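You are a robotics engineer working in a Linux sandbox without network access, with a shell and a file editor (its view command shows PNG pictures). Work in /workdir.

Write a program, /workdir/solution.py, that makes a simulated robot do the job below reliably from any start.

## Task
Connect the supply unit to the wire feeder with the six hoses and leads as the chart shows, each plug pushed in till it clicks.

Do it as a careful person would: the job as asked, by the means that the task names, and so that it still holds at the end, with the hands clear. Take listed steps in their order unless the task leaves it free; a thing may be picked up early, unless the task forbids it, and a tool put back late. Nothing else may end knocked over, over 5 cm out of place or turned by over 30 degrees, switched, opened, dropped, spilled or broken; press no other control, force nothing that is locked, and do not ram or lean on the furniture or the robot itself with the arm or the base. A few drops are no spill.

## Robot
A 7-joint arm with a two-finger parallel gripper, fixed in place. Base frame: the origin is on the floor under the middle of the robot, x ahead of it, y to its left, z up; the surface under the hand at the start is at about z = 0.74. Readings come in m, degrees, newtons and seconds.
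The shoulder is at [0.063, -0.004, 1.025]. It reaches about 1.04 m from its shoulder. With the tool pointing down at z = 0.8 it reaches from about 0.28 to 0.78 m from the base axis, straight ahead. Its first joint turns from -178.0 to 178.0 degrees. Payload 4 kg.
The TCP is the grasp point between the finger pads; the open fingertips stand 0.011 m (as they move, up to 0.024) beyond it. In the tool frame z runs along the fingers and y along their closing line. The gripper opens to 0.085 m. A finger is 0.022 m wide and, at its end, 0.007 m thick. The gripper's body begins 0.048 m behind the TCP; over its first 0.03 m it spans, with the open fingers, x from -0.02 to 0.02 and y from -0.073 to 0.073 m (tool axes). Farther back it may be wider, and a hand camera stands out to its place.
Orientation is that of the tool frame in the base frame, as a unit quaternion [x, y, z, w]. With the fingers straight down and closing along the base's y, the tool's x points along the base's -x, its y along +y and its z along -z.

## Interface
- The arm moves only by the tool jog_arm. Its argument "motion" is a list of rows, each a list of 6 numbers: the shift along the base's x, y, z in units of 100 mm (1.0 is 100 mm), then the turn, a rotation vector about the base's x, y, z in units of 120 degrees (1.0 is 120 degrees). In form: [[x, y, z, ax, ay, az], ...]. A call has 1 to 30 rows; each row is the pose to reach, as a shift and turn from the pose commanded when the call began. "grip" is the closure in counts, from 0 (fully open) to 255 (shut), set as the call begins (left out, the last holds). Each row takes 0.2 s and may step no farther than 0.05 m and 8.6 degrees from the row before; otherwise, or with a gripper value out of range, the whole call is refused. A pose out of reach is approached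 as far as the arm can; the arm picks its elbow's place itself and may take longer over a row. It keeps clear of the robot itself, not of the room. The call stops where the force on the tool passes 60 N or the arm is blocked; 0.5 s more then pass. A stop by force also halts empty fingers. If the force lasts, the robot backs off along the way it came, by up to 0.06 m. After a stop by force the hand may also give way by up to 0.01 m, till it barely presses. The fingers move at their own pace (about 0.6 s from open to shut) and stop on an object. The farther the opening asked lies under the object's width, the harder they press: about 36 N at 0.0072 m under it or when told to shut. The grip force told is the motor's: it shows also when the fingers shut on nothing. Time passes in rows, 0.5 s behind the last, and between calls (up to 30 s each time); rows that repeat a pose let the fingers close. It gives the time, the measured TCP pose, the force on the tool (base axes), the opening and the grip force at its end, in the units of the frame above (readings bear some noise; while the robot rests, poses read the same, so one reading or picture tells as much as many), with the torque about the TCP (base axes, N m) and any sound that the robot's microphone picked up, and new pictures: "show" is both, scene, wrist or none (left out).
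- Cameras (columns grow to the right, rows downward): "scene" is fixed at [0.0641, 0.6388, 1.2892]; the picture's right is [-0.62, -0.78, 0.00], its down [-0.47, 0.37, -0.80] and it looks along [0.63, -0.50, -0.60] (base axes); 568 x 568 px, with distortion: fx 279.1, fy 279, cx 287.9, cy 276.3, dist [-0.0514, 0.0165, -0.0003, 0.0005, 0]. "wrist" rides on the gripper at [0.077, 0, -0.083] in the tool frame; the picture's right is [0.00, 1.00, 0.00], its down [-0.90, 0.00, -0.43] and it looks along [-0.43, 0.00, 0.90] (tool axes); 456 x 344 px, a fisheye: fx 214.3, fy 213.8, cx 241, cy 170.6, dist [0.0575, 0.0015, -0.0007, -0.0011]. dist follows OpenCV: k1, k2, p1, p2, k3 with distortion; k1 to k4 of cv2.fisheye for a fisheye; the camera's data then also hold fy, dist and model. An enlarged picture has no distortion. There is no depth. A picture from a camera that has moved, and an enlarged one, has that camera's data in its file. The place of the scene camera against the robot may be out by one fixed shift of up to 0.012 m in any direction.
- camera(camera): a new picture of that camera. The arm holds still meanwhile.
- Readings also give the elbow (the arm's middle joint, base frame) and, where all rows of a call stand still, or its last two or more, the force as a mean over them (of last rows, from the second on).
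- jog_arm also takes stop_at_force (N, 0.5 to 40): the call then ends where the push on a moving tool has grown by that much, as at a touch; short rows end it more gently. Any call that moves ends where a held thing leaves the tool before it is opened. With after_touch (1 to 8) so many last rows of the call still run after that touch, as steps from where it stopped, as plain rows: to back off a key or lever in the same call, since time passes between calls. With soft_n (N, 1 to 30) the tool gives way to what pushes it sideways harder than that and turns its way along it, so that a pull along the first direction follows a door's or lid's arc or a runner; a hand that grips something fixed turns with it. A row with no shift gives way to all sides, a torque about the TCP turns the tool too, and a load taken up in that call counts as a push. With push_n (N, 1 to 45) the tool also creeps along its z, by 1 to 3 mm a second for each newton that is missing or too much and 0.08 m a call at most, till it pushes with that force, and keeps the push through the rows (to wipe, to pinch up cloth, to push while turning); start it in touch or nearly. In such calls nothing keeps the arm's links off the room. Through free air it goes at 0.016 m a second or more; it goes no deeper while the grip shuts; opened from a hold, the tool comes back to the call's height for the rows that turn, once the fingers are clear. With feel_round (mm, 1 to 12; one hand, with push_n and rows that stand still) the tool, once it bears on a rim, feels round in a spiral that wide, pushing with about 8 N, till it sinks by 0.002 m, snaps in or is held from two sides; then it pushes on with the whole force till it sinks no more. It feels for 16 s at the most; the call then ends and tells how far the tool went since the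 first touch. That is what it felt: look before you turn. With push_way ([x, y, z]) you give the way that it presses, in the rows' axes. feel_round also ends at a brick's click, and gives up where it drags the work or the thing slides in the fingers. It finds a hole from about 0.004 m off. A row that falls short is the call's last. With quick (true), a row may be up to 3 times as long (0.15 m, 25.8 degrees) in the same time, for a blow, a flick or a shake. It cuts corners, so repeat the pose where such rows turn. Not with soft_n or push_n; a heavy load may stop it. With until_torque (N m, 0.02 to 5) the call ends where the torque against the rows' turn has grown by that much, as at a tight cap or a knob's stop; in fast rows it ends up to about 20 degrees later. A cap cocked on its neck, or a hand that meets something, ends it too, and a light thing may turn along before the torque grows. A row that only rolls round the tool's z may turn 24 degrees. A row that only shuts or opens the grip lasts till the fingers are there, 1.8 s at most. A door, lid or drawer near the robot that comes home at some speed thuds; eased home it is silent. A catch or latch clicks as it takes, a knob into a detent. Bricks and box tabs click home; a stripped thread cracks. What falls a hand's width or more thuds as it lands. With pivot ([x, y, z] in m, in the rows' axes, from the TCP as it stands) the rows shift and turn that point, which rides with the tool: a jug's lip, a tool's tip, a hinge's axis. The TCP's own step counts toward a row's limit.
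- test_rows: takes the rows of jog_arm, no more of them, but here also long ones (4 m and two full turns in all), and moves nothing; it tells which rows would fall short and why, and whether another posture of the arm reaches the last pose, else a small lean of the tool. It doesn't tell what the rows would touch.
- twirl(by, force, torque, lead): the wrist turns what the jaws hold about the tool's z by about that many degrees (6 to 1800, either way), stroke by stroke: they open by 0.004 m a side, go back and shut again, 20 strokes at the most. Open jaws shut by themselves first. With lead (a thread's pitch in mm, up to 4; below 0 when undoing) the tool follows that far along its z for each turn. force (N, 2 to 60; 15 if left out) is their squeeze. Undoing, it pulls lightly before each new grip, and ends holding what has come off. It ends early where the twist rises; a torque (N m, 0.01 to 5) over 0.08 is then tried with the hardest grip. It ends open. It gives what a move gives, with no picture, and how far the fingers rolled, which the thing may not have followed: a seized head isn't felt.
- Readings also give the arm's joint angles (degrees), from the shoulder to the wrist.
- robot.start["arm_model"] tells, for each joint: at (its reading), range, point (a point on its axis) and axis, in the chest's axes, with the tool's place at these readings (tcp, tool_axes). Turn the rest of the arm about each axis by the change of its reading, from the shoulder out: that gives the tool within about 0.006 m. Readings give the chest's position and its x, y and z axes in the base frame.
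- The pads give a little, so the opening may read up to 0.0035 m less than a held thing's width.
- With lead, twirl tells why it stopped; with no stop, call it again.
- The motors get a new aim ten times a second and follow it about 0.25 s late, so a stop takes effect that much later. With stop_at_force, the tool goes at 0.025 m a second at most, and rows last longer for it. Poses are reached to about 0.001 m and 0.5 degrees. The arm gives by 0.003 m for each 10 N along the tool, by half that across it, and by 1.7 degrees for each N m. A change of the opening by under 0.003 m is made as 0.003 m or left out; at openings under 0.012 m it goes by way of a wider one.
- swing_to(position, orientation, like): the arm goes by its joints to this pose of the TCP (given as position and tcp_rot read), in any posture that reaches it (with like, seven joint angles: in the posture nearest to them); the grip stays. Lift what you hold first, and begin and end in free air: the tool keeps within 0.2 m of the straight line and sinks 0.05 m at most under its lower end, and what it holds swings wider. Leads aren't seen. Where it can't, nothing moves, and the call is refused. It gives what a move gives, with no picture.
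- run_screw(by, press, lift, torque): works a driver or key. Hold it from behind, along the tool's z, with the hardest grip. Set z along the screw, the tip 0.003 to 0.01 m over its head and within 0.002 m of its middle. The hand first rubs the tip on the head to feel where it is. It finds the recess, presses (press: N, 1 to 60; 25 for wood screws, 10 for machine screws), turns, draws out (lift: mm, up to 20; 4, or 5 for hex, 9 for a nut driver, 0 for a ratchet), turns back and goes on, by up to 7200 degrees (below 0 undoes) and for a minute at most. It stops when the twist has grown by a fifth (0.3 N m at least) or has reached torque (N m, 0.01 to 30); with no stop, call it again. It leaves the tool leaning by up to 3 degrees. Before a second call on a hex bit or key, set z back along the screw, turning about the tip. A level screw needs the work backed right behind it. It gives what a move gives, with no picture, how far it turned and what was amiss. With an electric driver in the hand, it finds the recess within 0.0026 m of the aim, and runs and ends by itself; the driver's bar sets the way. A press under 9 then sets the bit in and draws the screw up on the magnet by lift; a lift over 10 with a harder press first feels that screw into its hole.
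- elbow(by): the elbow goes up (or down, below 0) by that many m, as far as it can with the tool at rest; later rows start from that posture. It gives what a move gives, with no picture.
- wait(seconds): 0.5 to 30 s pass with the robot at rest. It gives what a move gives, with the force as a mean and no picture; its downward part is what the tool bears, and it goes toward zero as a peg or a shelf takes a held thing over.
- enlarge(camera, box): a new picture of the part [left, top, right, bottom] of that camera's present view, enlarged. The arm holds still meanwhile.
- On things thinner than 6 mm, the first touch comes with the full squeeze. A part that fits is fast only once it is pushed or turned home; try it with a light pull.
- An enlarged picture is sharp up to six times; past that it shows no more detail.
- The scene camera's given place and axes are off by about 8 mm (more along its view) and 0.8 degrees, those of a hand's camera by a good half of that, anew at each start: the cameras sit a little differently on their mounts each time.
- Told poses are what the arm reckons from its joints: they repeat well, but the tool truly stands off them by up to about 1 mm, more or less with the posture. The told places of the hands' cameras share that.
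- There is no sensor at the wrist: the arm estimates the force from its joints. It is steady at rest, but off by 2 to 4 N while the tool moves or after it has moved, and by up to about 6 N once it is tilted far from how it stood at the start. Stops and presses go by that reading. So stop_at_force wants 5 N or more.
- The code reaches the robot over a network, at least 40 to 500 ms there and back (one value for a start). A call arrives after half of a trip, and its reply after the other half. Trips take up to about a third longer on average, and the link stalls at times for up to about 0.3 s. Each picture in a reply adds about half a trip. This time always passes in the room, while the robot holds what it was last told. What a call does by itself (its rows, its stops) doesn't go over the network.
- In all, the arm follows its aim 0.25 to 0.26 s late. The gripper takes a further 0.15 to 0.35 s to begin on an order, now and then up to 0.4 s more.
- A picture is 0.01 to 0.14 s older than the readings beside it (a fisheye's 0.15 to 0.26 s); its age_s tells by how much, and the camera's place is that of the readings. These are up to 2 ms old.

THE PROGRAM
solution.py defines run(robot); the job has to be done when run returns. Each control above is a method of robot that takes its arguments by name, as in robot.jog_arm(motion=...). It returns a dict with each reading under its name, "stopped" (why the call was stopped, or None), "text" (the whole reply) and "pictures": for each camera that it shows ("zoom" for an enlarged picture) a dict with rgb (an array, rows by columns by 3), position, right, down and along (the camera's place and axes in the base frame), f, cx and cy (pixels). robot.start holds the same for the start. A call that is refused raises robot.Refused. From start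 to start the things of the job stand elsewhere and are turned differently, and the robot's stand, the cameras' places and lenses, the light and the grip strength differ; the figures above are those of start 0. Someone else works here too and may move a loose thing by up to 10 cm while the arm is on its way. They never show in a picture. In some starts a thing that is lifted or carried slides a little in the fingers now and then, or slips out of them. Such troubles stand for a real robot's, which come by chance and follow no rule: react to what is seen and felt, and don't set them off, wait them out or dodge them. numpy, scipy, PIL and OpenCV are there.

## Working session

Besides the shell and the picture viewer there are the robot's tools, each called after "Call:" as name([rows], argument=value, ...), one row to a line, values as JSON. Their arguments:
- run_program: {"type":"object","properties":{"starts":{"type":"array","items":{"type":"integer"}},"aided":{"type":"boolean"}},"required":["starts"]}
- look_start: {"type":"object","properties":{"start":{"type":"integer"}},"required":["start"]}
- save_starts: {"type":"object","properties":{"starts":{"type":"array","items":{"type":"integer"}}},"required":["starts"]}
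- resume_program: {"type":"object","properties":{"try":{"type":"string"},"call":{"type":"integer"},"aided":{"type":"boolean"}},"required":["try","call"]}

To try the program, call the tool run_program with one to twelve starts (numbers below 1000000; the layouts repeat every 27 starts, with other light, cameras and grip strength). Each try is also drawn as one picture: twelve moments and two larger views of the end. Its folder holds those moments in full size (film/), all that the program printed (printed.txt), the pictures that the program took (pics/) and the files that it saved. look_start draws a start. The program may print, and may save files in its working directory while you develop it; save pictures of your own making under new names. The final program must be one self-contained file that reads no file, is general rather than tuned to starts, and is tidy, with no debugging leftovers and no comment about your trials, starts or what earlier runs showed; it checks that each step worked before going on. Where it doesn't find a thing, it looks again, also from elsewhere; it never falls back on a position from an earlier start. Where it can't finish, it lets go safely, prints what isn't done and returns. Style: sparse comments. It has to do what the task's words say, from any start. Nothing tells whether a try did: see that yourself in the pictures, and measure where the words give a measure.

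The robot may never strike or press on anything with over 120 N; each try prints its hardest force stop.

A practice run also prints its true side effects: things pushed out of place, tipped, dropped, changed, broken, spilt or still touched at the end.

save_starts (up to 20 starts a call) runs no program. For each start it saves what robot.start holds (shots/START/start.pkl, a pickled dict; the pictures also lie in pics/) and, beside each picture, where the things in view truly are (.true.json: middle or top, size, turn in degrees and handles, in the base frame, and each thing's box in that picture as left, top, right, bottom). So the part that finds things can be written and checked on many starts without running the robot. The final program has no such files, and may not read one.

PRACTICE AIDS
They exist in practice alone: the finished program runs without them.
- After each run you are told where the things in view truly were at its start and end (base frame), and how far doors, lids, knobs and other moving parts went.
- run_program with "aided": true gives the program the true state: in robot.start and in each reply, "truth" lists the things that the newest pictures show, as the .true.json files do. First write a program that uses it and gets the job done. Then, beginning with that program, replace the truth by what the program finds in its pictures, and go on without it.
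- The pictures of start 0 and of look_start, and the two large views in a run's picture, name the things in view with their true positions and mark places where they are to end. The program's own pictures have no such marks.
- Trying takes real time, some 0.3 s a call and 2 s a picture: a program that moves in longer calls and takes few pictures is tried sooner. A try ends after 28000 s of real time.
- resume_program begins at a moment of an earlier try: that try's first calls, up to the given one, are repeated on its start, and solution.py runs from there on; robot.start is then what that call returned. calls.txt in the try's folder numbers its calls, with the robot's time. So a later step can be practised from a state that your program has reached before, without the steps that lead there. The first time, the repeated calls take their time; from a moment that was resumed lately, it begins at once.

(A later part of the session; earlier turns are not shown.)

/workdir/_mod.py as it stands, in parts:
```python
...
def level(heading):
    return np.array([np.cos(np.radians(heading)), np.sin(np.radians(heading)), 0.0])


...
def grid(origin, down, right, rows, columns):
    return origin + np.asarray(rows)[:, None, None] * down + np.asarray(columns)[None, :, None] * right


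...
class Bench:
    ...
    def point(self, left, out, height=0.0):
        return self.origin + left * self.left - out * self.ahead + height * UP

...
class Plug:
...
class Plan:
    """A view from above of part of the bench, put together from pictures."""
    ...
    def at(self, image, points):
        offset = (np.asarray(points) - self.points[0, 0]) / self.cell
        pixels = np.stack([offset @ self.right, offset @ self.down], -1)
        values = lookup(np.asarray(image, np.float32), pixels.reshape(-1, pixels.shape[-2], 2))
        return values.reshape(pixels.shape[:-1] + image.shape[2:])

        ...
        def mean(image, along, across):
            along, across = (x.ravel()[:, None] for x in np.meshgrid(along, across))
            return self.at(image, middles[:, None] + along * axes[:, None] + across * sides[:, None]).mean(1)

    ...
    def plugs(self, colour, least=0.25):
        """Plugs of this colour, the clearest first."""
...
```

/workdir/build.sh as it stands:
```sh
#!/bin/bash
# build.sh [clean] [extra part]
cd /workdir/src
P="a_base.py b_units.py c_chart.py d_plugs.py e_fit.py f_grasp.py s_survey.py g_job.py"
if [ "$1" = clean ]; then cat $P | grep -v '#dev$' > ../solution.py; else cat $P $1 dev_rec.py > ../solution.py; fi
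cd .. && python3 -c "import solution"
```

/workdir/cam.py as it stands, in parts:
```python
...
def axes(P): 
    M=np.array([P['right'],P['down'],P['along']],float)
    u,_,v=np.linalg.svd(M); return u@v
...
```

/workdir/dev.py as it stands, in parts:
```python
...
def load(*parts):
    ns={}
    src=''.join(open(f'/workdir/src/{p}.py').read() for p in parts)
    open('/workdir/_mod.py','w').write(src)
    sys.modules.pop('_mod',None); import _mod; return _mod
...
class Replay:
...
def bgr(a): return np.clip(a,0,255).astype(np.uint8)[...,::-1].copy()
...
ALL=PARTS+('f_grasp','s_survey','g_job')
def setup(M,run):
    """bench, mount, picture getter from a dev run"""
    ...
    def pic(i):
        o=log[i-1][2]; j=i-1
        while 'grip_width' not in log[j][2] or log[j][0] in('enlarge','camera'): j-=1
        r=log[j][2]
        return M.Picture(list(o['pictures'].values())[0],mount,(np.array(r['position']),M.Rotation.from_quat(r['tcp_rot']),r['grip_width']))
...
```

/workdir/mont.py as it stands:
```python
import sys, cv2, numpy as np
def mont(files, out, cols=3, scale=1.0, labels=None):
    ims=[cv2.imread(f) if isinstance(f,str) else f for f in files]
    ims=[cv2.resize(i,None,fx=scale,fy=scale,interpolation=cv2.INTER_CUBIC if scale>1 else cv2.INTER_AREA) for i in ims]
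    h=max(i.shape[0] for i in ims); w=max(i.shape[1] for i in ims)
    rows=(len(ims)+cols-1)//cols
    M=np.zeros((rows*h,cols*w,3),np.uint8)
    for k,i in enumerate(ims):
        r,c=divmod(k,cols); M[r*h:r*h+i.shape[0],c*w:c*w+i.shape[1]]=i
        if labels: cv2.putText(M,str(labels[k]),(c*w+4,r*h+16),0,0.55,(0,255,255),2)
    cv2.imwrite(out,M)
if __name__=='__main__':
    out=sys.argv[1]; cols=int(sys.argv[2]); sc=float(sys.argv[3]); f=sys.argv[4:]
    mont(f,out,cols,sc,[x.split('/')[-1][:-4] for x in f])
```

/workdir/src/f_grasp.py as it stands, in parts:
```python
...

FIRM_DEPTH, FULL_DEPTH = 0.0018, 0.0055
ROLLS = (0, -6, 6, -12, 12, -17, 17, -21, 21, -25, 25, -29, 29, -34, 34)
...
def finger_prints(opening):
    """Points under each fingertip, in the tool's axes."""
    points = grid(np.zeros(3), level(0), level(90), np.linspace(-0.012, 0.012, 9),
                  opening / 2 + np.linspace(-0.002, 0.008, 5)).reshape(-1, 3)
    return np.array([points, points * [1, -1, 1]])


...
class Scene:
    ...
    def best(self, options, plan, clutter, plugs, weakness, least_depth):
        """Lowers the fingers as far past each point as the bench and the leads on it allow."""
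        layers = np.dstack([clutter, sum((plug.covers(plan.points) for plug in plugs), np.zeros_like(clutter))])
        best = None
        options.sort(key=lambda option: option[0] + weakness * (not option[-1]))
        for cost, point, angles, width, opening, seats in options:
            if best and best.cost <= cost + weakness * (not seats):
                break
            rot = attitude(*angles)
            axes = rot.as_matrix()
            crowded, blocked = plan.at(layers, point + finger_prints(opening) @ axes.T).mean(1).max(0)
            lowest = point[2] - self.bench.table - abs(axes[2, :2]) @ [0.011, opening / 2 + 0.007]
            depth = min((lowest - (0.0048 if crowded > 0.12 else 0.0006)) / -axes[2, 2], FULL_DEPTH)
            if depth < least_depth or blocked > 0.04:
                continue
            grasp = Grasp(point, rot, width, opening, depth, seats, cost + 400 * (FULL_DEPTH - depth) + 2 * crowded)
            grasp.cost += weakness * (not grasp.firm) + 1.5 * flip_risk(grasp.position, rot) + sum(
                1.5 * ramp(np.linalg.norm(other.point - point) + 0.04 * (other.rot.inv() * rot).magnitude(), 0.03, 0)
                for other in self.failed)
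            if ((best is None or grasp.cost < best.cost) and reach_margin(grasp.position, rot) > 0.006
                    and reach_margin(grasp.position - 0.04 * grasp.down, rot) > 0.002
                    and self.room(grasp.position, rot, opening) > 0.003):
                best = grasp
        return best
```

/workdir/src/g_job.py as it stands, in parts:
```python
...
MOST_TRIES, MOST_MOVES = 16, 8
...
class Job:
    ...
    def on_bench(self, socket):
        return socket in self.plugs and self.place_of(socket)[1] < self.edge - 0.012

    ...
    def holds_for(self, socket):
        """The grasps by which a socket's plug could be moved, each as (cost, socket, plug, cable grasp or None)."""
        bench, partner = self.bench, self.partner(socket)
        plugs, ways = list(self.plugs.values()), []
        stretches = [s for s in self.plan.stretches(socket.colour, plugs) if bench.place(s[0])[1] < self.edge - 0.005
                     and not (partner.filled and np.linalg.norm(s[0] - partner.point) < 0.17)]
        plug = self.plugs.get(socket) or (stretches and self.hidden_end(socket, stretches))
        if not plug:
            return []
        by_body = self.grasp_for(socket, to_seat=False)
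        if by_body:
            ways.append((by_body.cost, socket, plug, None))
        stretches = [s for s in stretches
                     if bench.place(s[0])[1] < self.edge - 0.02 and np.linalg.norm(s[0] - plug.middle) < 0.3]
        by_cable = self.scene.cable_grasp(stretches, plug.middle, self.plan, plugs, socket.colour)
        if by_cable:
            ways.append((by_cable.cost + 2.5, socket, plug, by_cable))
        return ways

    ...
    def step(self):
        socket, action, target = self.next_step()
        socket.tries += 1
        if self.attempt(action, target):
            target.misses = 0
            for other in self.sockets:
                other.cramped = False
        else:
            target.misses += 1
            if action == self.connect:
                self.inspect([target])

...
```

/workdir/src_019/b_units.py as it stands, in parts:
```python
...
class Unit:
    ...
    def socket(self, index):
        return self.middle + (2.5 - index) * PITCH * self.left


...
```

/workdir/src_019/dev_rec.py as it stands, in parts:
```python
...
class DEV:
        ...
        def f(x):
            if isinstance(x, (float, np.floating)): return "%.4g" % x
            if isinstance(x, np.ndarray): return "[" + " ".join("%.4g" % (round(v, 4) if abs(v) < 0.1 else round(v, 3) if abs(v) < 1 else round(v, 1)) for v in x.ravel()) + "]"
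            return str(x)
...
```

View /workdir/v/a.png

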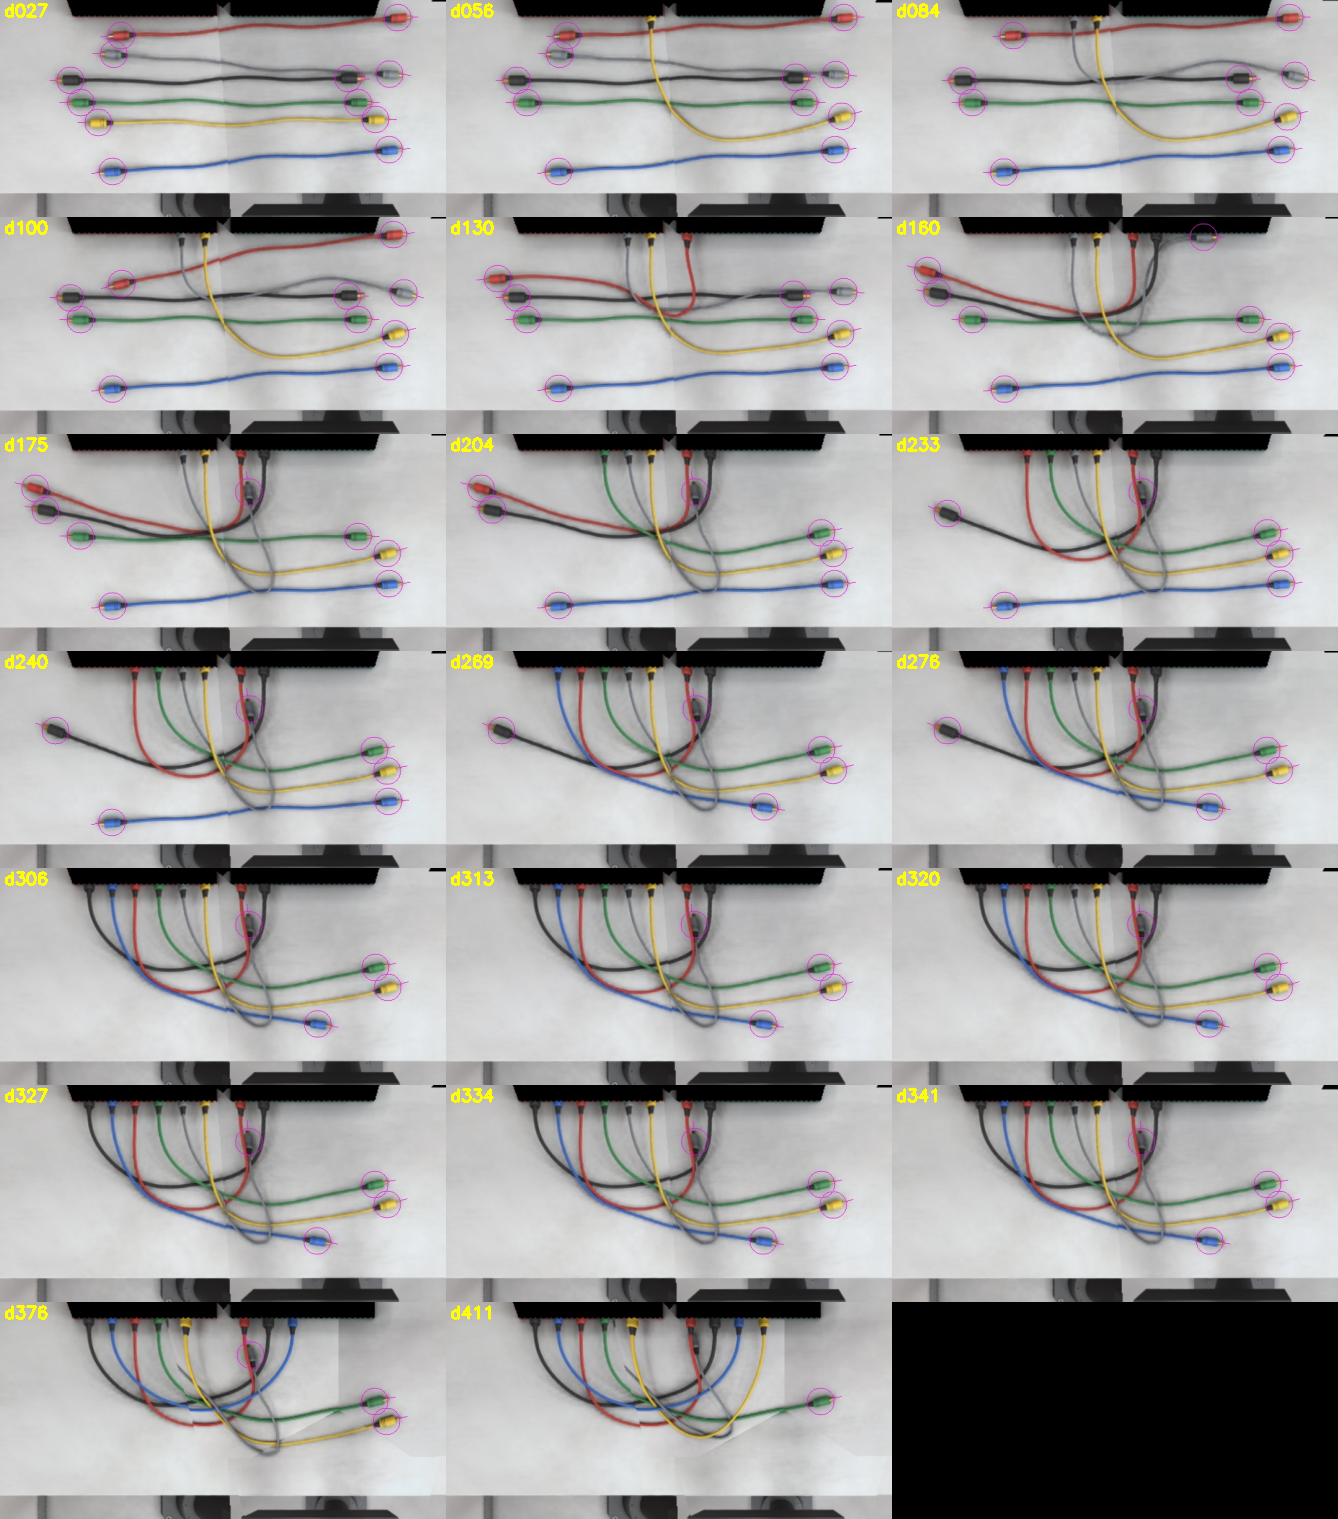

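```bash
cd /workdir && awk '$1>=130 && $1<=156' runs/020_start49/log.txt | cut -c1-170; ls runs/020_start49 | grep "^d1[3-5]\|^d23"; python3 - <<'E'
import cv2,glob,numpy as np
from dev import *
r='runs/020_start49/'
fs=[f for f in sorted(glob.glob(r+'d1[34]*')) if 'plan' not in f]
M=load(*ALL); b,pic,log=setup(M,'020_start49')
ims=[cv2.imread(f) for f in fs]+[bgr(pic(235).tones*200)]
mont([cv2.resize(i,(450,450)) for i in ims],'v/a.png',3,1,[f[-13:] for f in fs]+['235'])
E
```

```text
130 === connect the black plug in socket 2 of the wire feeder
132 top black 0.8963 [-0.27 0.134 0.0107] -89.53 0.8494
133 hover [0.635 -0.186 -0.476]
134 near black 0.8698 [-0.27 0.134 0.0104] -89.52 0.5549
134 grasp [-89.5 5.6 0] 0.592 True width 0.022 0.004819 [-0.264 0.134 0.0286]
136 down [0.0002 -0.0003 -0.0003] [-0.4 -0.3 -0.4]
137 shut 0.0216 [-0.1 -0.5 -0.4]
139 hand black 0.8381 [-0.0998 0.0979 0.0485] 0.2245 0.2567
139   in hand [-0.0046 0.0011 0.0197] [-0.997 0.0001 0.0815] tip moved [-0.398 1.1 0.723]
141 hand black 0.7641 [-0.101 0.0538 0.0439] 0.2611 -0.3496
141   in hand [-0.0045 0.0013 0.0198] [-0.996 0.0004 0.086] tip moved [0.0843 0.154 0.237]
141 hole [0.726 0.0002 0.395]
143   push -0.09977 [-0.339 -0.572 0.127]
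144   push 0.4999 [-0.24 -4.4 0.227]
145   push 2.8 [-0.14 -5.2 0.448]
146   push 5.3 [-0.241 -6.5 0.292]
147   push 3.7 [-0.241 -10.3 0.0701]
148   push 7 [-0.242 -11.2 0.314]
149   push 9.7 [-0.242 -11.9 0.236]
150   push 13.7 [-0.261 -12.7 0.178]
151   push 16.4 [-0.161 -13.3 0.1]
152   ! jog_arm None ['heard: snap']
152   push 13.8 [-0.362 -17 0.278]
d130_plan.jpg
d132_top.jpg
d134_near.jpg
d139_hand.jpg
d141_hand.jpg
d233_plan.jpg
```

View /workdir/v/a.png

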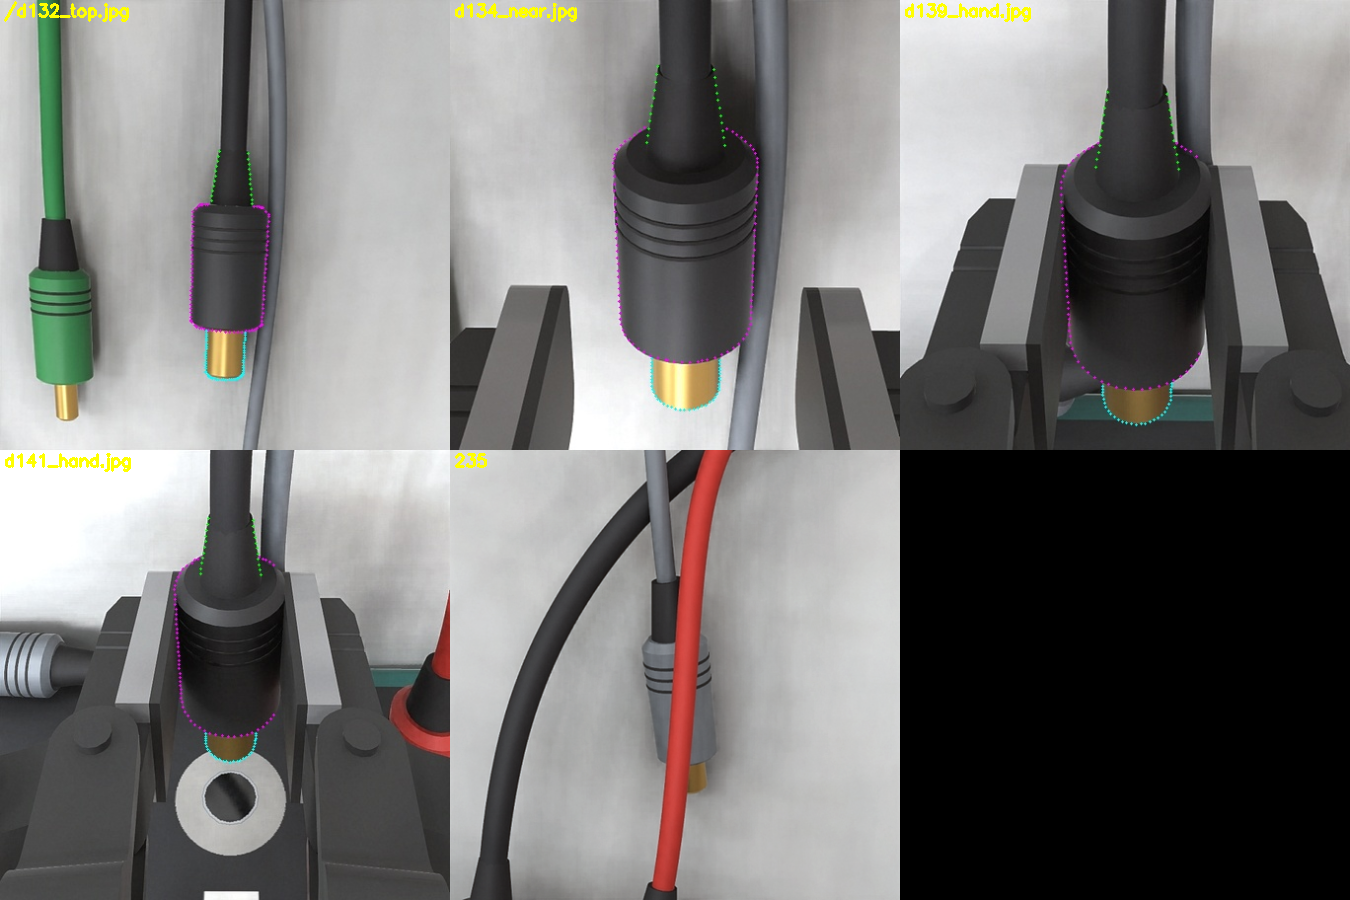

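```bash
cd /workdir && grep -n "cramped\|mirages" src/g_job.py && cat runs/019_*/log.txt runs/020_*/log.txt | grep " grasp .*True" | awk '{d=0; for(i=1;i<=NF;i++) if($i=="width") {w=$(i+1); d=$(i+2)}; print w, int(d*2000)/2}' | sort | uniq -c
```

```text
19:    cramped: bool = False  # a close look showed no room for the fingers at its plug
41:        self.plugs, self.tried, self.mirages = {}, [], []
118:                            for point in seated + (self.mirages if plug.score < SURE_SCORE else []))
194:        self.mirages.append(plug.middle)
204:            socket.cramped = True
212:        self.mirages.pop()
427:                    socket.filled, self.tried, self.mirages = True, [], []
487:        if socket.cramped or not self.on_bench(socket):
539:                other.cramped = False
555:                socket.tries, socket.moves, socket.cramped = MOST_TRIES // 2, 0, False
      4 0.018 2
     19 0.018 2.5
      8 0.018 3
      3 0.018 3.5
      2 0.018 4
      4 0.018 4.5
     15 0.018 5
    194 0.018 5.5
      4 0.022 4.5
      1 0.022 5
     44 0.022 5.5
```

```bash
cd /workdir && cat > tuck.py <<'E'
from dev import *
import glob,re
from multiprocessing import Pool
M=load(*ALL)
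def one(run):
    b,pic,log=setup(M,run); out=[]
    L=open(f'runs/{run}/log.txt').read().splitlines()
    for k,l in enumerate(L):
        w=l.split()
        if w[1]!='near': continue
        i=int(w[0]); col=w[2]
        pl=[float(x) for x in l.split('[')[1].split(']')[0].split()]; hd=float(l.split(']')[1].split()[0])
        t=[x for x in L[:k] if x.split()[1]=='top'][-1]; ti=int(t.split()[0])
        g=L[k+1]
        if ' grasp ' not in g: continue
        depth=float(g.split('width')[1].split()[1])
        tp=[float(x) for x in t.split('[')[1].split(']')[0].split()]
        plug=M.Plug(col,b.point(pl[0],pl[1],0.009),M.level(hd+b.heading))
        plan=M.Plan(b,[pic(ti)],(pl[0]-.07,pl[0]+.07),(pl[1]-.07,pl[1]+.07),0.001)
        side=M.level(plug.heading+90)
        prof=[[float(plan.at(1-plan.maps['table'],(plug.middle+np.linspace(-.016,.008,9)[:,None]*plug.axis+s*(plug.radius+d/1000)*side)[None]).mean()) for d in (1,2,3,4,6,8,10)] for s in (-1,1)]
        pts=M.grid(plug.middle,plug.axis,side,np.arange(-.04,.04,.0005),np.arange(-.03,.03,.0005))
        out.append((run,i,col,depth,np.array(prof),bgr(plan.at(plan.rgb,pts)*200)))
    return out
if __name__=='__main__':
    runs=[r.split('/')[-1] for r in sorted(glob.glob('runs/019_*')+glob.glob('runs/020_*'))]
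    with Pool(2) as p: res=sum(p.map(one,runs),[])
    pickle.dump(res,open('v/tuck.pkl','wb'))
E
time python3 tuck.py; python3 - <<'E'
from dev import *
res=pickle.load(open('v/tuck.pkl','rb'))
res.sort(key=lambda r:-r[4][:,1:4].max())
print(len(res))
for r in res[:60]: print(r[0],r[1],r[2],r[3],r[4][r[4][:,1:4].max(1).argmax()].round(2))
mont([r[5] for r in res[:60]],'v/a.png',12,1,[f'{k}:{r[3]*1000:.1f}' for k,r in enumerate(res[:60])])
E
```

```text
334
019_start32 280 green 0.003026 [1.   1.   1.   1.   0.07 0.   0.  ]
019_start43 154 green 0.003759 [1.   1.   1.   0.98 0.3  0.   0.  ]
019_start8 117 red -0.0004758 [0.53 0.81 0.96 1.   1.   0.92 0.12]
020_start27 153 yellow 0.003191 [0.99 1.   1.   1.   0.82 0.01 0.  ]
020_start28 208 green 0.002877 [0.93 0.98 1.   1.   0.81 0.39 0.  ]
020_start30 178 black 0.0055 [0.79 0.93 0.99 1.   1.   1.   0.88]
020_start38 208 green 0.002778 [0.76 0.8  0.98 1.   1.   0.83 0.24]
020_start38 312 green 0.003089 [0.64 0.79 0.89 1.   1.   1.   0.99]
020_start47 224 green 0.002867 [1.   1.   1.   1.   0.84 0.07 0.  ]
020_start49 564 grey 0.005122 [0.53 0.88 1.   1.   0.99 0.46 0.  ]
020_start50 177 green 0.002964 [1.   1.   1.   1.   0.86 0.   0.  ]
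020_start59 197 grey 0.002676 [0.76 0.96 1.   1.   0.68 0.06 0.  ]
020_start70 136 yellow 0.002913 [0.98 1.   1.   1.   0.94 0.94 0.75]
020_start49 134 black 0.004819 [0.97 1.   0.99 0.3  0.   0.   0.  ]
019_start10 117 red 0.005253 [0.81 0.92 0.89 0.89 0.35 0.   0.  ]
019_start10 339 red 0.002862 [0.5  0.4  0.47 0.87 1.   1.   0.97]
020_start27 125 blue 0.004859 [0.78 0.74 0.75 0.84 0.8  0.47 0.13]
020_start27 239 green 0.00378 [0.77 0.69 0.72 0.81 0.81 0.64 0.37]
019_start6 330 green 0.002905 [0.84 0.72 0.51 0.54 0.94 0.71 0.3 ]
020_start30 194 black 0.00483 [0.54 0.66 0.64 0.68 0.54 0.28 0.03]
020_start31 163 black 0.004973 [0.34 0.42 0.53 0.68 0.94 0.71 0.34]
019_start52 152 red 0.003649 [0.83 0.42 0.53 0.67 0.77 0.45 0.07]
020_start28 295 yellow 0.003882 [0.82 0.62 0.3  0.2  0.29 0.51 0.72]
020_start50 326 yellow 0.004127 [0.72 0.61 0.45 0.35 0.36 0.42 0.57]
019_start43 245 blue 0.00369 [0.66 0.53 0.58 0.57 0.57 0.53 0.33]
019_start10 162 black 0.0055 [0.56 0.56 0.56 0.56 0.56 0.3  0.11]
020_start47 31 red 0.002985 [0.54 0.49 0.55 0.56 0.53 0.55 0.42]
020_start70 200 blue 0.002928 [0.55 0.53 0.5  0.44 0.47 0.44 0.33]
019_start32 215 grey 0.0055 [0.52 0.45 0.45 0.52 0.66 0.76 0.88]
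019_start32 259 green 0.002677 [0.17 0.21 0.26 0.33 0.42 0.46 0.44]
020_start59 254 yellow 0.002778 [0.48 0.18 0.18 0.32 0.72 0.77 0.4 ]
019_start32 405 green 0.0055 [0.02 0.   0.1  0.3  0.65 0.87 0.94]
019_start14 251 yellow 0.0055 [0.39 0.24 0.1  0.03 0.01 0.13 0.14]
019_start6 180 blue 0.0055 [0.83 0.24 0.12 0.14 0.09 0.02 0.  ]
020_start30 336 blue 0.0055 [0.43 0.19 0.14 0.11 0.07 0.02 0.  ]
020_start70 77 red 0.002583 [0.69 0.16 0.   0.   0.   0.   0.  ]
019_start32 186 yellow 0.0055 [0.52 0.14 0.03 0.   0.   0.   0.19]
019_start12 89 red 0.0055 [0.14 0.11 0.14 0.11 0.22 0.22 0.22]
019_start6 271 blue 0.0055 [0.73 0.13 0.04 0.   0.   0.   0.  ]
020_start47 312 blue 0.0055 [0.75 0.1  0.   0.   0.   0.   0.  ]
020_start38 225 yellow 0.0055 [0.36 0.08 0.   0.   0.   0.19 0.52]
020_start31 312 blue 0.0055 [0.57 0.08 0.03 0.02 0.01 0.01 0.  ]
019_start43 367 blue 0.0055 [0.71 0.07 0.   0.01 0.   0.   0.  ]
020_start59 385 blue 0.0055 [0.72 0.07 0.   0.   0.   0.   0.  ]
019_start6 89 black 0.004884 [0.04 0.04 0.05 0.06 0.22 0.75 0.99]
020_start50 245 blue 0.0055 [0.39 0.05 0.03 0.02 0.02 0.02 0.  ]
020_start45 326 blue 0.0055 [0.67 0.05 0.03 0.03 0.03 0.05 0.01]
020_start48 314 blue 0.0055 [0.58 0.05 0.01 0.   0.   0.   0.  ]
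020_start28 179 blue 0.0055 [0.89 0.05 0.03 0.01 0.02 0.01 0.  ]
020_start30 223 blue 0.0055 [0.2  0.04 0.04 0.03 0.   0.   0.  ]
019_start6 149 green 0.0055 [0.07 0.04 0.02 0.01 0.   0.   0.  ]
020_start28 31 red 0.0004082 [0.59 0.04 0.01 0.01 0.01 0.01 0.  ]
020_start38 179 blue 0.0055 [0.58 0.04 0.02 0.01 0.01 0.   0.  ]
019_start12 360 blue 0.0055 [0.58 0.02 0.03 0.03 0.02 0.01 0.  ]
020_start48 195 blue 0.00513 [0.65 0.03 0.   0.   0.   0.   0.  ]
020_start28 266 blue 0.0055 [0.28 0.03 0.   0.   0.01 0.   0.  ]
019_start52 382 blue 0.0055 [0.73 0.02 0.   0.   0.   0.   0.  ]
019_start40 184 blue 0.0055 [0.45 0.02 0.02 0.01 0.01 0.01 0.  ]
019_start14 118 red -0.0001118 [0.51 0.02 0.   0.   0.   0.   0.  ]
020_start28 105 red 0.002472 [0.02 0.02 0.   0.   0.   0.   0.  ]
real	0m7.785s
user	0m14.225s
sys	0m0.661s
```

View /workdir/v/a.png

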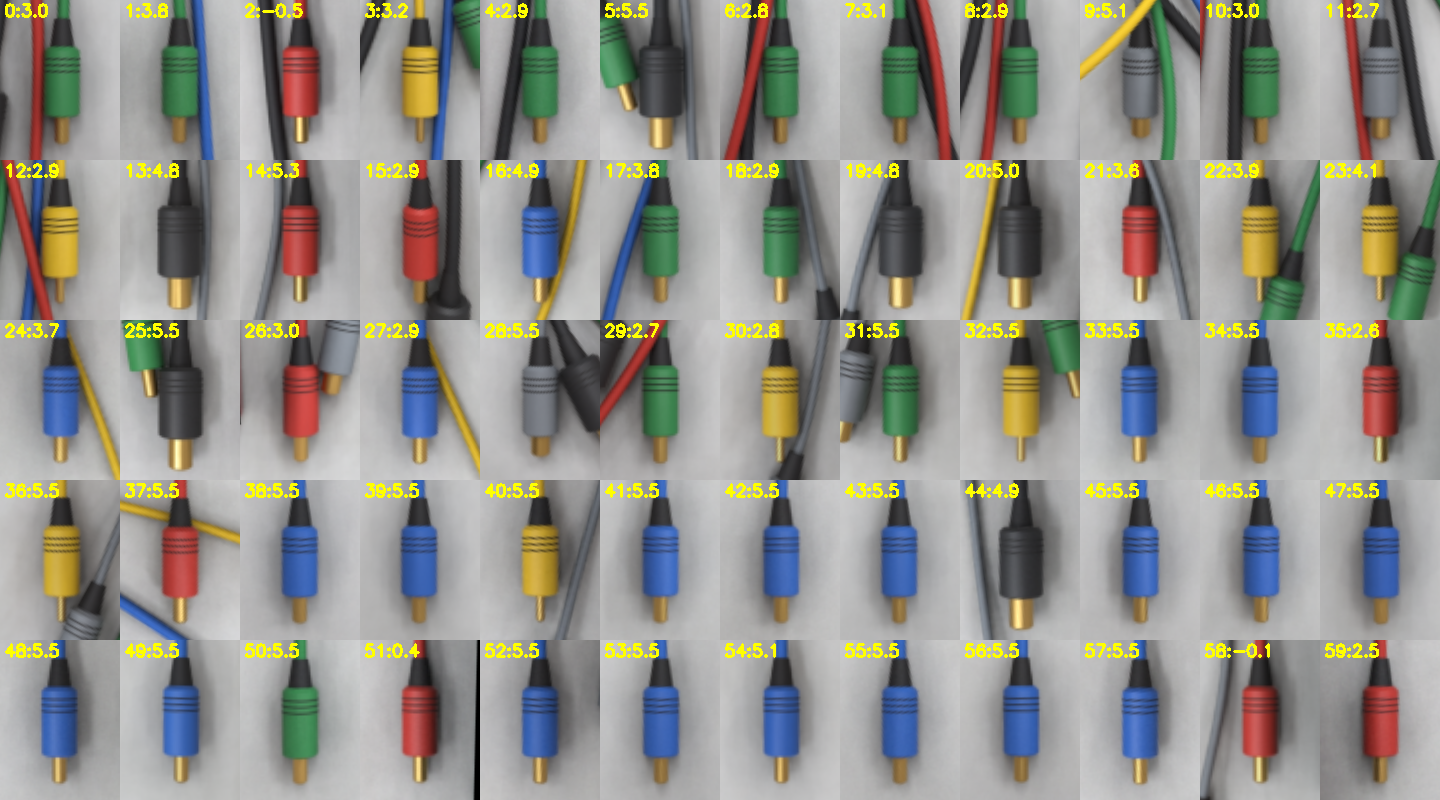

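```bash
cd /workdir && python3 - <<'E'
p='src/f_grasp.py'; s=open(p).read()
def rep(a,b):
    global s
    assert s.count(a)==1,(a,s.count(a)); s=s.replace(a,b)
rep('''    """Points under each fingertip, in the tool's axes."""
    points = grid(np.zeros(3), level(0), level(90), np.linspace(-0.012, 0.012, 9),
                  opening / 2 + np.linspace(-0.002, 0.008, 5)).reshape(-1, 3)
''','''    """Rows of points under each fingertip, in the tool's axes."""
    points = grid(np.zeros(3), level(90), level(0), opening / 2 + np.linspace(-0.001, 0.008, 5),
                  np.linspace(-0.012, 0.012, 9))
''')
rep('''            crowded, blocked = plan.at(layers, point + finger_prints(opening) @ axes.T).mean(1).max(0)
            lowest = point[2] - self.bench.table - abs(axes[2, :2]) @ [0.011, opening / 2 + 0.007]
            depth = min((lowest - (0.0048 if crowded > 0.12 else 0.0006)) / -axes[2, 2], FULL_DEPTH)
''','''            under = plan.at(layers, point + finger_prints(opening) @ axes.T).mean(2)
            crowded, blocked = under[..., 0].max(), under[..., 1].mean(1).max()
            lowest = point[2] - self.bench.table - abs(axes[2, :2]) @ [0.011, opening / 2 + 0.007]
            clearance, deepest = (0.0048, SHALLOW_DEPTH) if crowded > 0.18 else (0.0006, FULL_DEPTH)
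            depth = min((lowest - clearance) / -axes[2, 2], deepest)
''')
rep("cost + 400 * (FULL_DEPTH - depth) + 2 * crowded)","cost + 400 * (FULL_DEPTH - depth) + crowded)")
rep("FIRM_DEPTH, FULL_DEPTH = 0.0018, 0.0055","FIRM_DEPTH, SHALLOW_DEPTH, FULL_DEPTH = 0.0018, 0.0028, 0.0055")
open(p,'w').write(s)

p='src/g_job.py'; s=open(p).read()
rep("    cramped: bool = False  # a close look showed no room for the fingers at its plug\n","")
rep("        self.plugs, self.tried, self.mirages = {}, [], []\n","        self.plugs, self.tried = {}, []\n        self.hopeless = []  # places where a close look showed no plug, or no room for the fingers\n")
rep("(self.mirages if plug.score","(self.hopeless if plug.score")
rep("self.mirages.append(plug.middle)","self.hopeless.append(plug.middle)")
rep("            socket.cramped = True\n","")
rep("self.mirages.pop()","self.hopeless.pop()")
rep("socket.filled, self.tried, self.mirages = True, [], []","socket.filled, self.tried = True, []")
rep('''        if socket.cramped or not self.on_bench(socket):
            return None
        plug = self.plugs[socket]
''','''        plug = self.plugs.get(socket)
        if not self.on_bench(socket) or any(np.linalg.norm(plug.middle - place) < 0.01 for place in self.hopeless):
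            return None
''')
rep('''            target.misses = 0
            for other in self.sockets:
                other.cramped = False
''','''            target.misses, self.hopeless = 0, []
''')
rep("socket.tries, socket.moves, socket.cramped = MOST_TRIES // 2, 0, False","socket.tries, socket.moves, self.hopeless = MOST_TRIES // 2, 0, []")
open(p,'w').write(s)
E
./build.sh; cat src/b_units.py src/c_chart.py src/s_survey.py
```

```text
# ---------------------------------------------------------------- the two units and their sockets

@dataclass
class Unit:
    middle: np.ndarray  # of the row of sockets
    heading: float  # into the panel

    ahead = property(lambda self: level(self.heading))
    left = property(lambda self: level(self.heading + 90))

    def socket(self, index):
        return self.middle + (2.5 - index) * PITCH * self.left


def painted_boxes(picture):
    """Rough middles of the red and the teal box, or None."""
    steps = np.arange(-115, 116) * 0.01
    points = grid(UP * (TABLE_ABOUT + 0.09), level(0), level(90), steps, steps)
    colours = picture.sample(points, balanced(cv2.GaussianBlur(picture.rgb, (0, 0), 1.5)))
    r, g, b = np.log(colours + 1e-3).transpose(2, 0, 1)
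    masks = (r - g > 0.25) & (b - g > -0.05) & (r - b > 0.15), (g - r > 0.15) & (abs(g - b) < 0.5 * (g - r))
    reds, teals = ([(points[p[:, 1], p[:, 0]].mean(0), len(p))
                    for p in blobs(ndimage.binary_opening(mask, np.ones((5, 5))), 150)] for mask in masks)
    pairs = [(min(n, m), red, teal) for red, n in reds for teal, m in teals
             if 0.28 < np.linalg.norm(red - teal) < 0.5]
    return max(pairs, key=lambda pair: pair[0])[1:] if pairs else None


def find_socket_row(picture, guess):
    """The row of six light rings nearest to a guessed unit, or None."""
    grey = picture.tones.mean(2)
    spots = []
    for threshold in (0.36, 0.44, 0.52):
        for pixels in blobs(grey > threshold, 30):
            if len(pixels) > 1500:
                continue
            hull = cv2.convexHull(pixels.astype(np.int32))[:, 0]
            spot = picture.on_plane(cv2.minAreaRect(hull)[0], guess.middle)
            outline = picture.on_plane(hull, spot, guess.ahead) - spot
            radius = np.linalg.norm(outline, axis=1)
            if (abs(radius.mean() / RING_RADIUS - 0.97) < 0.25 and radius.std() < 0.13 * radius.mean()
                    and np.linalg.norm(spot - guess.middle) < 0.3
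                    and all(np.linalg.norm(spot - other) > 0.012 for other in spots)):
                spots.append(spot)
    spots, rows = np.array(spots), []
    for first in spots:
        for last in spots:
            if abs((first - last) @ guess.left / (5 * PITCH) - 1) < 0.15:
                expected = np.linspace(first, last, 6)
                miss = np.linalg.norm(expected[:, None] - spots, axis=2).min(1)
                if np.sort(miss)[4] < 0.005:
                    rows.append(Unit((first + last) / 2, heading_of(first - last) - 90))
    rows = [row for row in rows if np.linalg.norm(row.middle - guess.middle) < 0.14
            and sum(find_ring(picture, row.socket(k), row, 0.006) is not None for k in range(6)) >= 3]
    return min(rows, key=lambda row: np.linalg.norm(row.middle - guess.middle), default=None)


def find_circle(picture, point, panel, radius, band, light_inside):
    """The middle of a circular edge on a panel, or None; part of it may be hidden."""
    grey = picture.rgb.mean(2)
    turn = np.arange(48) * np.pi / 24
    spokes = np.outer(np.cos(turn), panel.left) + np.outer(np.sin(turn), UP)
    radii = np.linspace(radius - band, radius + band, 37)
    for _ in range(3):
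        clear = picture.sees(point + spokes * (radius + band / 2), margin=0.0005)
        if clear.sum() < 30:
            return None
        profile = picture.sample(point + spokes[clear, None] * radii[:, None], grey)
        terms = np.c_[np.cos(turn), np.sin(turn), np.ones(48)][clear]
        inside, outside = np.median(profile[:, :4]), np.median(profile[:, -4:])
        if (inside < 1.3 * outside) if light_inside else (outside < 1.2 * inside):
            return None
        edge = radii[0] + (ramp(profile, outside, inside).sum(1) - 0.5) * (radii[1] - radii[0])
        weight = np.ones(len(edge))
        for _ in range(5):
            fit = np.linalg.lstsq(terms * weight[:, None], edge * weight, rcond=None)[0]
            miss = edge - terms @ fit
            weight = 1 / np.hypot(1, miss / 0.0002)
        point = point + fit[0] * panel.left + fit[1] * UP
    return point if np.percentile(abs(miss), 80) < 0.0005 and abs(fit[2] - radius) < 0.0014 else None


def match_on_panel(picture, point, panel, inner, outer, extent, search):
    """Where a light band between two radii fits best near a point on a panel, and how well."""
    cell = 0.0005
    half, extra = int(extent / cell), int(search / cell)
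    steps = np.arange(-half - extra, half + extra + 1) * cell
    points = grid(point, UP, panel.left, steps, steps)
    radius = np.hypot(*np.mgrid[-half:half + 1, -half:half + 1]) * cell
    pattern = np.float32((radius > inner) & (radius < outer))
    _, score, _, (column, row) = cv2.minMaxLoc(
        cv2.matchTemplate(picture.sample(points, picture.rgb.mean(2)), pattern, cv2.TM_CCOEFF_NORMED))
    return points[row + half, column + half], score


def find_ring(picture, point, panel, search=0.015):
    point, score = match_on_panel(picture, point, panel, 0.004, RING_RADIUS, 0.018, search)
    return find_circle(picture, point, panel, RING_RADIUS, 0.0036, True) if score > 0.6 else None


def find_hole(picture, point, panel, radius):
    point, score = match_on_panel(picture, point, panel, radius, 1, radius + 0.002, 0.004)
    return find_circle(picture, point, panel, radius, 0.0018, False) if score > 0.5 else None


def calibrate(pictures, units, mount):
    """Fits the camera's mount and both units to the rings in all pictures."""
    seen = []
    for picture in pictures:
        picture.remount(mount)
        for which, panel in enumerate(units):
            for index in range(6):
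                point = panel.socket(index)
                if unit(point - picture.position) @ panel.ahead > 0.35:
                    ring = find_ring(picture, point, panel)
                    if ring is not None:
                        seen.append((picture, which, index, picture.project(ring)))

    def unpack(x):
        return [Unit(np.r_[x[k:k + 2], x[12]], np.degrees(x[k + 2])) for k in (6, 9)]

    def misses(x):
        panels = unpack(x)
        for picture in pictures:
            picture.remount(x[:6])
        pixels = [picture.project(panels[which].socket(index)) - pixel for picture, which, index, pixel in seen]
        return np.concatenate(pixels + [0.2 * x[:6] / ([0.007] * 3 + [0.008] * 3),
                                        [0.2 * (x[12] - TABLE_ABOUT - SOCKET_HEIGHT) / 0.002],
                                        (x[6:12] - start[6:12]) * 0.1])

    start = np.concatenate([mount] + [np.r_[u.middle[:2], np.radians(u.heading)] for u in units]
                           + [units[0].middle[2:]])
    fit = least_squares(misses, start, x_scale=0.001, loss="soft_l1", f_scale=0.5)
    error = np.sqrt(np.mean(misses(fit.x) ** 2))
    counts = [sum(which == k for _, which, _, _ in seen) for k in (0, 1)]
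    return unpack(fit.x), fit.x[:6], error, min(counts)



class Bench:
    """The two units as they stand, with places given to the left of their middle and out from their panels."""

    def __init__(self, units):
        self.units = units
        self.heading = heading_of(units[0].middle - units[1].middle) - 90
        self.ahead, self.left = level(self.heading), level(self.heading + 90)
        self.origin = (units[0].middle + units[1].middle) / 2 - SOCKET_HEIGHT * UP
        self.table = self.origin[2]

    def point(self, left, out, height=0.0):
        return self.origin + left * self.left - out * self.ahead + height * UP

    def place(self, point):
        return (point - self.origin) @ np.array([self.left, -self.ahead, UP]).T

    def view(self, left, out, height, turn=0.0, tilt=0.0):
        return camera_at(self.point(left, out, height), attitude(self.heading + turn, tilt))

    def hides(self, points, eye):
        """Whether a unit is in the way between the eye and each point."""
        points, eye = self.place(points), self.place(eye)
        rays = eye - points + 1e-9
        hidden = np.zeros(points.shape[:-1], bool)
        for panel in self.units:
            left = self.place(panel.middle)[0]
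            corners = np.array([[left - UNIT_LENGTH / 2, -UNIT_DEPTH, -1], [left + UNIT_LENGTH / 2, 0.0, UNIT_HEIGHT]])
            shares = np.sort([(corner - points) / rays for corner in corners], axis=0)
            hidden |= np.maximum(shares[0].max(-1), 0) < np.minimum(shares[1].min(-1), 1)
        return hidden

# ---------------------------------------------------------------- the chart

COLOURS = {"black": (0.17, 0.17, 0.18), "blue": (0.25, 0.44, 0.85), "red": (0.82, 0.23, 0.22),
           "green": (0.22, 0.55, 0.33), "grey": (0.53, 0.57, 0.64), "yellow": (0.95, 0.78, 0.22)}


def glyph(ink):
    """A word or digit cut out by its outline and brought to a standard size."""
    ink = np.clip(ink / np.percentile(ink, 97), 0, 1)
    ink = cv2.resize(ink, None, fx=4, fy=4, interpolation=cv2.INTER_LINEAR)
    marks = np.concatenate(blobs(ink > 0.5, 60) or [np.array([[0, 0], [3, 3]])])
    (left, top), (right, bottom) = marks.min(0), marks.max(0) + 1
    cut = cv2.resize(ink[top:bottom, left:right], (48, 24), interpolation=cv2.INTER_AREA)
    cut = cv2.GaussianBlur(cut, (0, 0), 1.2)
    cut = cut - cv2.GaussianBlur(cut, (0, 0), 6)
    return unit(cut.ravel() - cut.mean())


def socket_labels(picture, panel):
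    rows, columns = np.arange(0.042, 0.0165, -0.0005), np.arange(-0.0225, 0.0226, 0.0005)
    patches = [picture.sample(grid(panel.socket(k), UP, -panel.left, rows, columns)).mean(2) for k in range(6)]
    return np.array([glyph(patch - np.percentile(patch, 20)) for patch in patches])


def chart_rows(picture):
    """The colour, left label and right label of each bar on the chart, or None."""
    rgb = cv2.GaussianBlur(picture.rgb[::-1, ::-1].copy(), (0, 0), 0.7)
    paper = cv2.morphologyEx(rgb, cv2.MORPH_CLOSE, np.ones((25, 1))) + 1
    ink = 1 - (rgb / paper).min(2)
    bars = [b for b in blobs(ink > 0.3, 300) if np.ptp(b[:, 0]) > 110 and 8 < np.ptp(b[:, 1]) < 30]
    extents = np.array([[b[:, 0].min(), b[:, 0].max()] for b in bars]).reshape(-1, 2)
    groups = [[b for b, e in zip(bars, extents) if abs(e - extent).max() < 14] for extent in extents]
    bars = max(groups, key=len, default=[])
    if len(bars) != 6:
        return None
    half = int(np.ptp([b[:, 1].mean() for b in bars]) / 10)
    rows = []
    for bar in bars:
        left, right = bar[:, 0].min(), bar[:, 0].max()
        span = right - left
        ends = [bar[abs(bar[:, 0] - x) < 0.06 * span] for x in (left, right)]
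        y0, y1 = (int(round(end[:, 1].mean())) for end in ends)
        x = left + int(0.05 * span)
        colour = np.median((rgb / paper)[y0 - 2:y0 + 3, x - 3:x + 4], axis=(0, 1))
        word = ink[y0 - half:y0 + half + 1, max(left - int(0.39 * span), 0):left - 6]
        digit = ink[y1 - half:y1 + half + 1, right + 6:right + int(0.22 * span)]
        if min(word.shape + digit.shape) < 8:
            return None
        rows.append((colour, glyph(word - np.percentile(word, 20)), glyph(digit - np.percentile(digit, 20))))
    return rows


def best_pairing(scores):
    """The best one-to-one pairing and how much worse the next best one is."""
    rows, columns = linear_sum_assignment(-scores)
    others = []
    for row, column in zip(rows, columns):
        barred = scores.copy()
        barred[row, column] = -99
        others.append(barred[linear_sum_assignment(-barred)].sum())
    return columns, scores[rows, columns].sum() - max(others)


def read_chart(picture, labels):
    """For each colour, its socket on the supply unit and on the feeder, and how sure the reading is."""
    rows = chart_rows(picture)
    if rows is None:
        return None, 0.0
    colours, words, digits = (np.array(column) for column in zip(*rows))
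    names, sure = best_pairing(-np.linalg.norm(colours[:, None] - list(COLOURS.values()), axis=2))
    (supply, sure_left), (feeder, sure_right) = best_pairing(words @ labels[0].T), best_pairing(digits @ labels[1].T)
    wiring = {list(COLOURS)[n]: (int(s), int(f)) for n, s, f in zip(names, supply, feeder)}
    return wiring, min(sure, sure_left, sure_right)


def guess_bench(arm):
    found = painted_boxes(Picture(arm.robot.start["pictures"]["scene"]))
    for heading in (-60, 0, 60, 30, -30, -100, 100):
        if found:
            break
        azimuth = heading_of(arm.position - SHOULDER)
        arm.travel([(SHOULDER + 0.36 * level(a) + 0.13 * UP, attitude(0))
                    for a in np.linspace(azimuth, heading, 4)[1:]])
        found = painted_boxes(arm.picture("scene")) or painted_boxes(arm.picture())
    if not found:
        raise Trouble("the supply unit and the wire feeder were not found")
    heading = heading_of(found[0] - found[1]) - 90
    return Bench([Unit(np.r_[(middle - 0.06 * level(heading))[:2], TABLE_ABOUT + SOCKET_HEIGHT], heading)
                  for middle in found])


def survey(arm):
    """Finds the sockets and calibrates the wrist camera on them."""
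    bench = guess_bench(arm)
    arm.forward = bench.heading
    arm.turn_wrist_over()
    units, pictures = [], []
    for guess in bench.units:
        for aside, out, height in ((0, 0.25, 0.23), (0, 0.32, 0.24), (0.08, 0.28, 0.27), (-0.08, 0.28, 0.27)):
            place = guess.middle + aside * guess.left - out * guess.ahead + (height - SOCKET_HEIGHT) * UP
            arm.visit(camera_at(place, attitude(guess.heading, 33)))
            picture = arm.picture()
            row = find_socket_row(picture, guess)
            if row:
                units.append(row)
                pictures.append(picture)
                break
        else:
            raise Trouble("a row of sockets was not found")
    units, arm.mount, error, count = calibrate(pictures, units, arm.mount)
    views = [(-0.26, 0.17, 0.21, 35, 12), (-0.17, 0.13, 0.21, 0, -6), (-0.02, 0.16, 0.22, -45, 8),
             (0.02, 0.16, 0.22, 45, 8), (0.17, 0.13, 0.21, 0, -6), (0.27, 0.17, 0.21, -35, 14),
             (0.1, 0.22, 0.17, 0, 25), (-0.1, 0.22, 0.17, 0, 25), (0.0, 0.2, 0.24, 0, 10)]
    for number, view in enumerate(views):
        arm.visit(Bench(units).view(*view), settle=2)
        pictures.append(arm.picture())
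        units, arm.mount, error, count = calibrate(pictures, units, arm.mount)
        if number >= 5 and error < 0.4 and count >= 15:
            break
    if error > 0.7 or count < 10:
        raise Trouble("the wrist camera could not be calibrated on the sockets")
    bench = Bench(units)
    arm.forward = bench.heading
    DEV.say("calibrated", arm.mount, error, count, units)  #dev
    return bench, read_wiring(arm, bench)


def read_wiring(arm, bench):
    readings = []
    for aside, out, height, tilt in ((0, 0.13, 0.45, 42), (0.03, 0.16, 0.42, 46), (-0.03, 0.1, 0.47, 38)):
        labels = []
        for panel in bench.units:
            arm.visit(viewpoint(panel.middle + aside * panel.left, 0.3 + aside, panel.heading, 36, 14))
            labels.append(socket_labels(arm.close_up([panel.socket(0) + 0.03 * panel.left,
                                                      panel.socket(5) - 0.03 * panel.left]), panel))
        arm.visit(bench.view(aside, out, height, 0, tilt))
        chart = arm.close_up([bench.point(a, -0.24, b) for a in (-0.21, 0.21) for b in (0.13, 0.33)])
        wiring, sure = read_chart(chart, labels)
        DEV.say("chart", wiring, sure)  #dev
        if wiring and (sure > 0.15 or wiring in readings):
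            return wiring
        readings.append(wiring)
    raise Trouble("the chart could not be read")
```

```bash
cd /workdir && ./build.sh clean && awk 'length>120 {print FILENAME": "FNR": "length": "$0}' solution.py; wc solution.py; python3 - <<'E'
import ast,re,collections
src=open('/workdir/solution.py').read()
t=ast.parse(src)
names=collections.Counter(re.findall(r'[A-Za-z_]\w*',src))
for n in ast.walk(t):
    if isinstance(n,(ast.FunctionDef,ast.ClassDef)) and names[n.name]<2: print('unused def',n.name)
    if isinstance(n,ast.Name) and isinstance(n.ctx,ast.Store) and names[n.id]<2: print('unused var',n.id,n.lineno)
    if isinstance(n,ast.Attribute) and isinstance(n.ctx,ast.Store) and names[n.attr]<2: print('unused attr',n.attr)
for f in ast.walk(t):
    if isinstance(f,ast.FunctionDef):
        st={n.id for n in ast.walk(f) if isinstance(n,ast.Name) and isinstance(n.ctx,ast.Store)}|{a.arg for a in f.args.args}
        ld={n.id for n in ast.walk(f) if isinstance(n,ast.Name) and isinstance(n.ctx,ast.Load)}
        u=st-ld-{'_','self'}
        if u: print(f.name,u)
E
grep -n -B3 -A2 "^# ---" solution.py | head -80
```

```text
 1600  9506 81140 solution.py
unused def __str__
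304-    poses = [camera_at(target - distance * rot.apply(sight), rot) for rot in rots]
305-    return max(poses, key=lambda pose: min(reach_margin(*pose), 0.02))
306-
307:# ---------------------------------------------------------------- the two units and their sockets
308-
309-@dataclass
--
474-            hidden |= np.maximum(shares[0].max(-1), 0) < np.minimum(shares[1].min(-1), 1)
475-        return hidden
476-
477:# ---------------------------------------------------------------- the chart
478-
479-COLOURS = {"black": (0.17, 0.17, 0.18), "blue": (0.25, 0.44, 0.85), "red": (0.82, 0.23, 0.22),
--
548-    wiring = {list(COLOURS)[n]: (int(s), int(f)) for n, s, f in zip(names, supply, feeder)}
549-    return wiring, min(sure, sure_left, sure_right)
550-
551:# ---------------------------------------------------------------- finding plugs
552-
553-BODY_LENGTH, BOOT_LENGTH = 0.034, 0.014
--
740-        strength = np.percentile(step, 55, axis=1) * (outs > 0.3)
741-        return outs[strength.argmax()]
742-
743:# ---------------------------------------------------------------- measuring a plug
744-
745-def frame_of(axis):
--
833-    return Plug(plug.colour, *poses(mean), float(scores.max()))
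834-
835-
836:# ---------------------------------------------------------------- choosing a grasp
837-
838-FIRM_DEPTH, SHALLOW_DEPTH, FULL_DEPTH = 0.0018, 0.0028, 0.0055
--
1049-    raise Trouble("the chart could not be read")
1050-
1051-
1052:# ---------------------------------------------------------------- the job
1053-
1054-SIDES = ("supply unit", "wire feeder")
```

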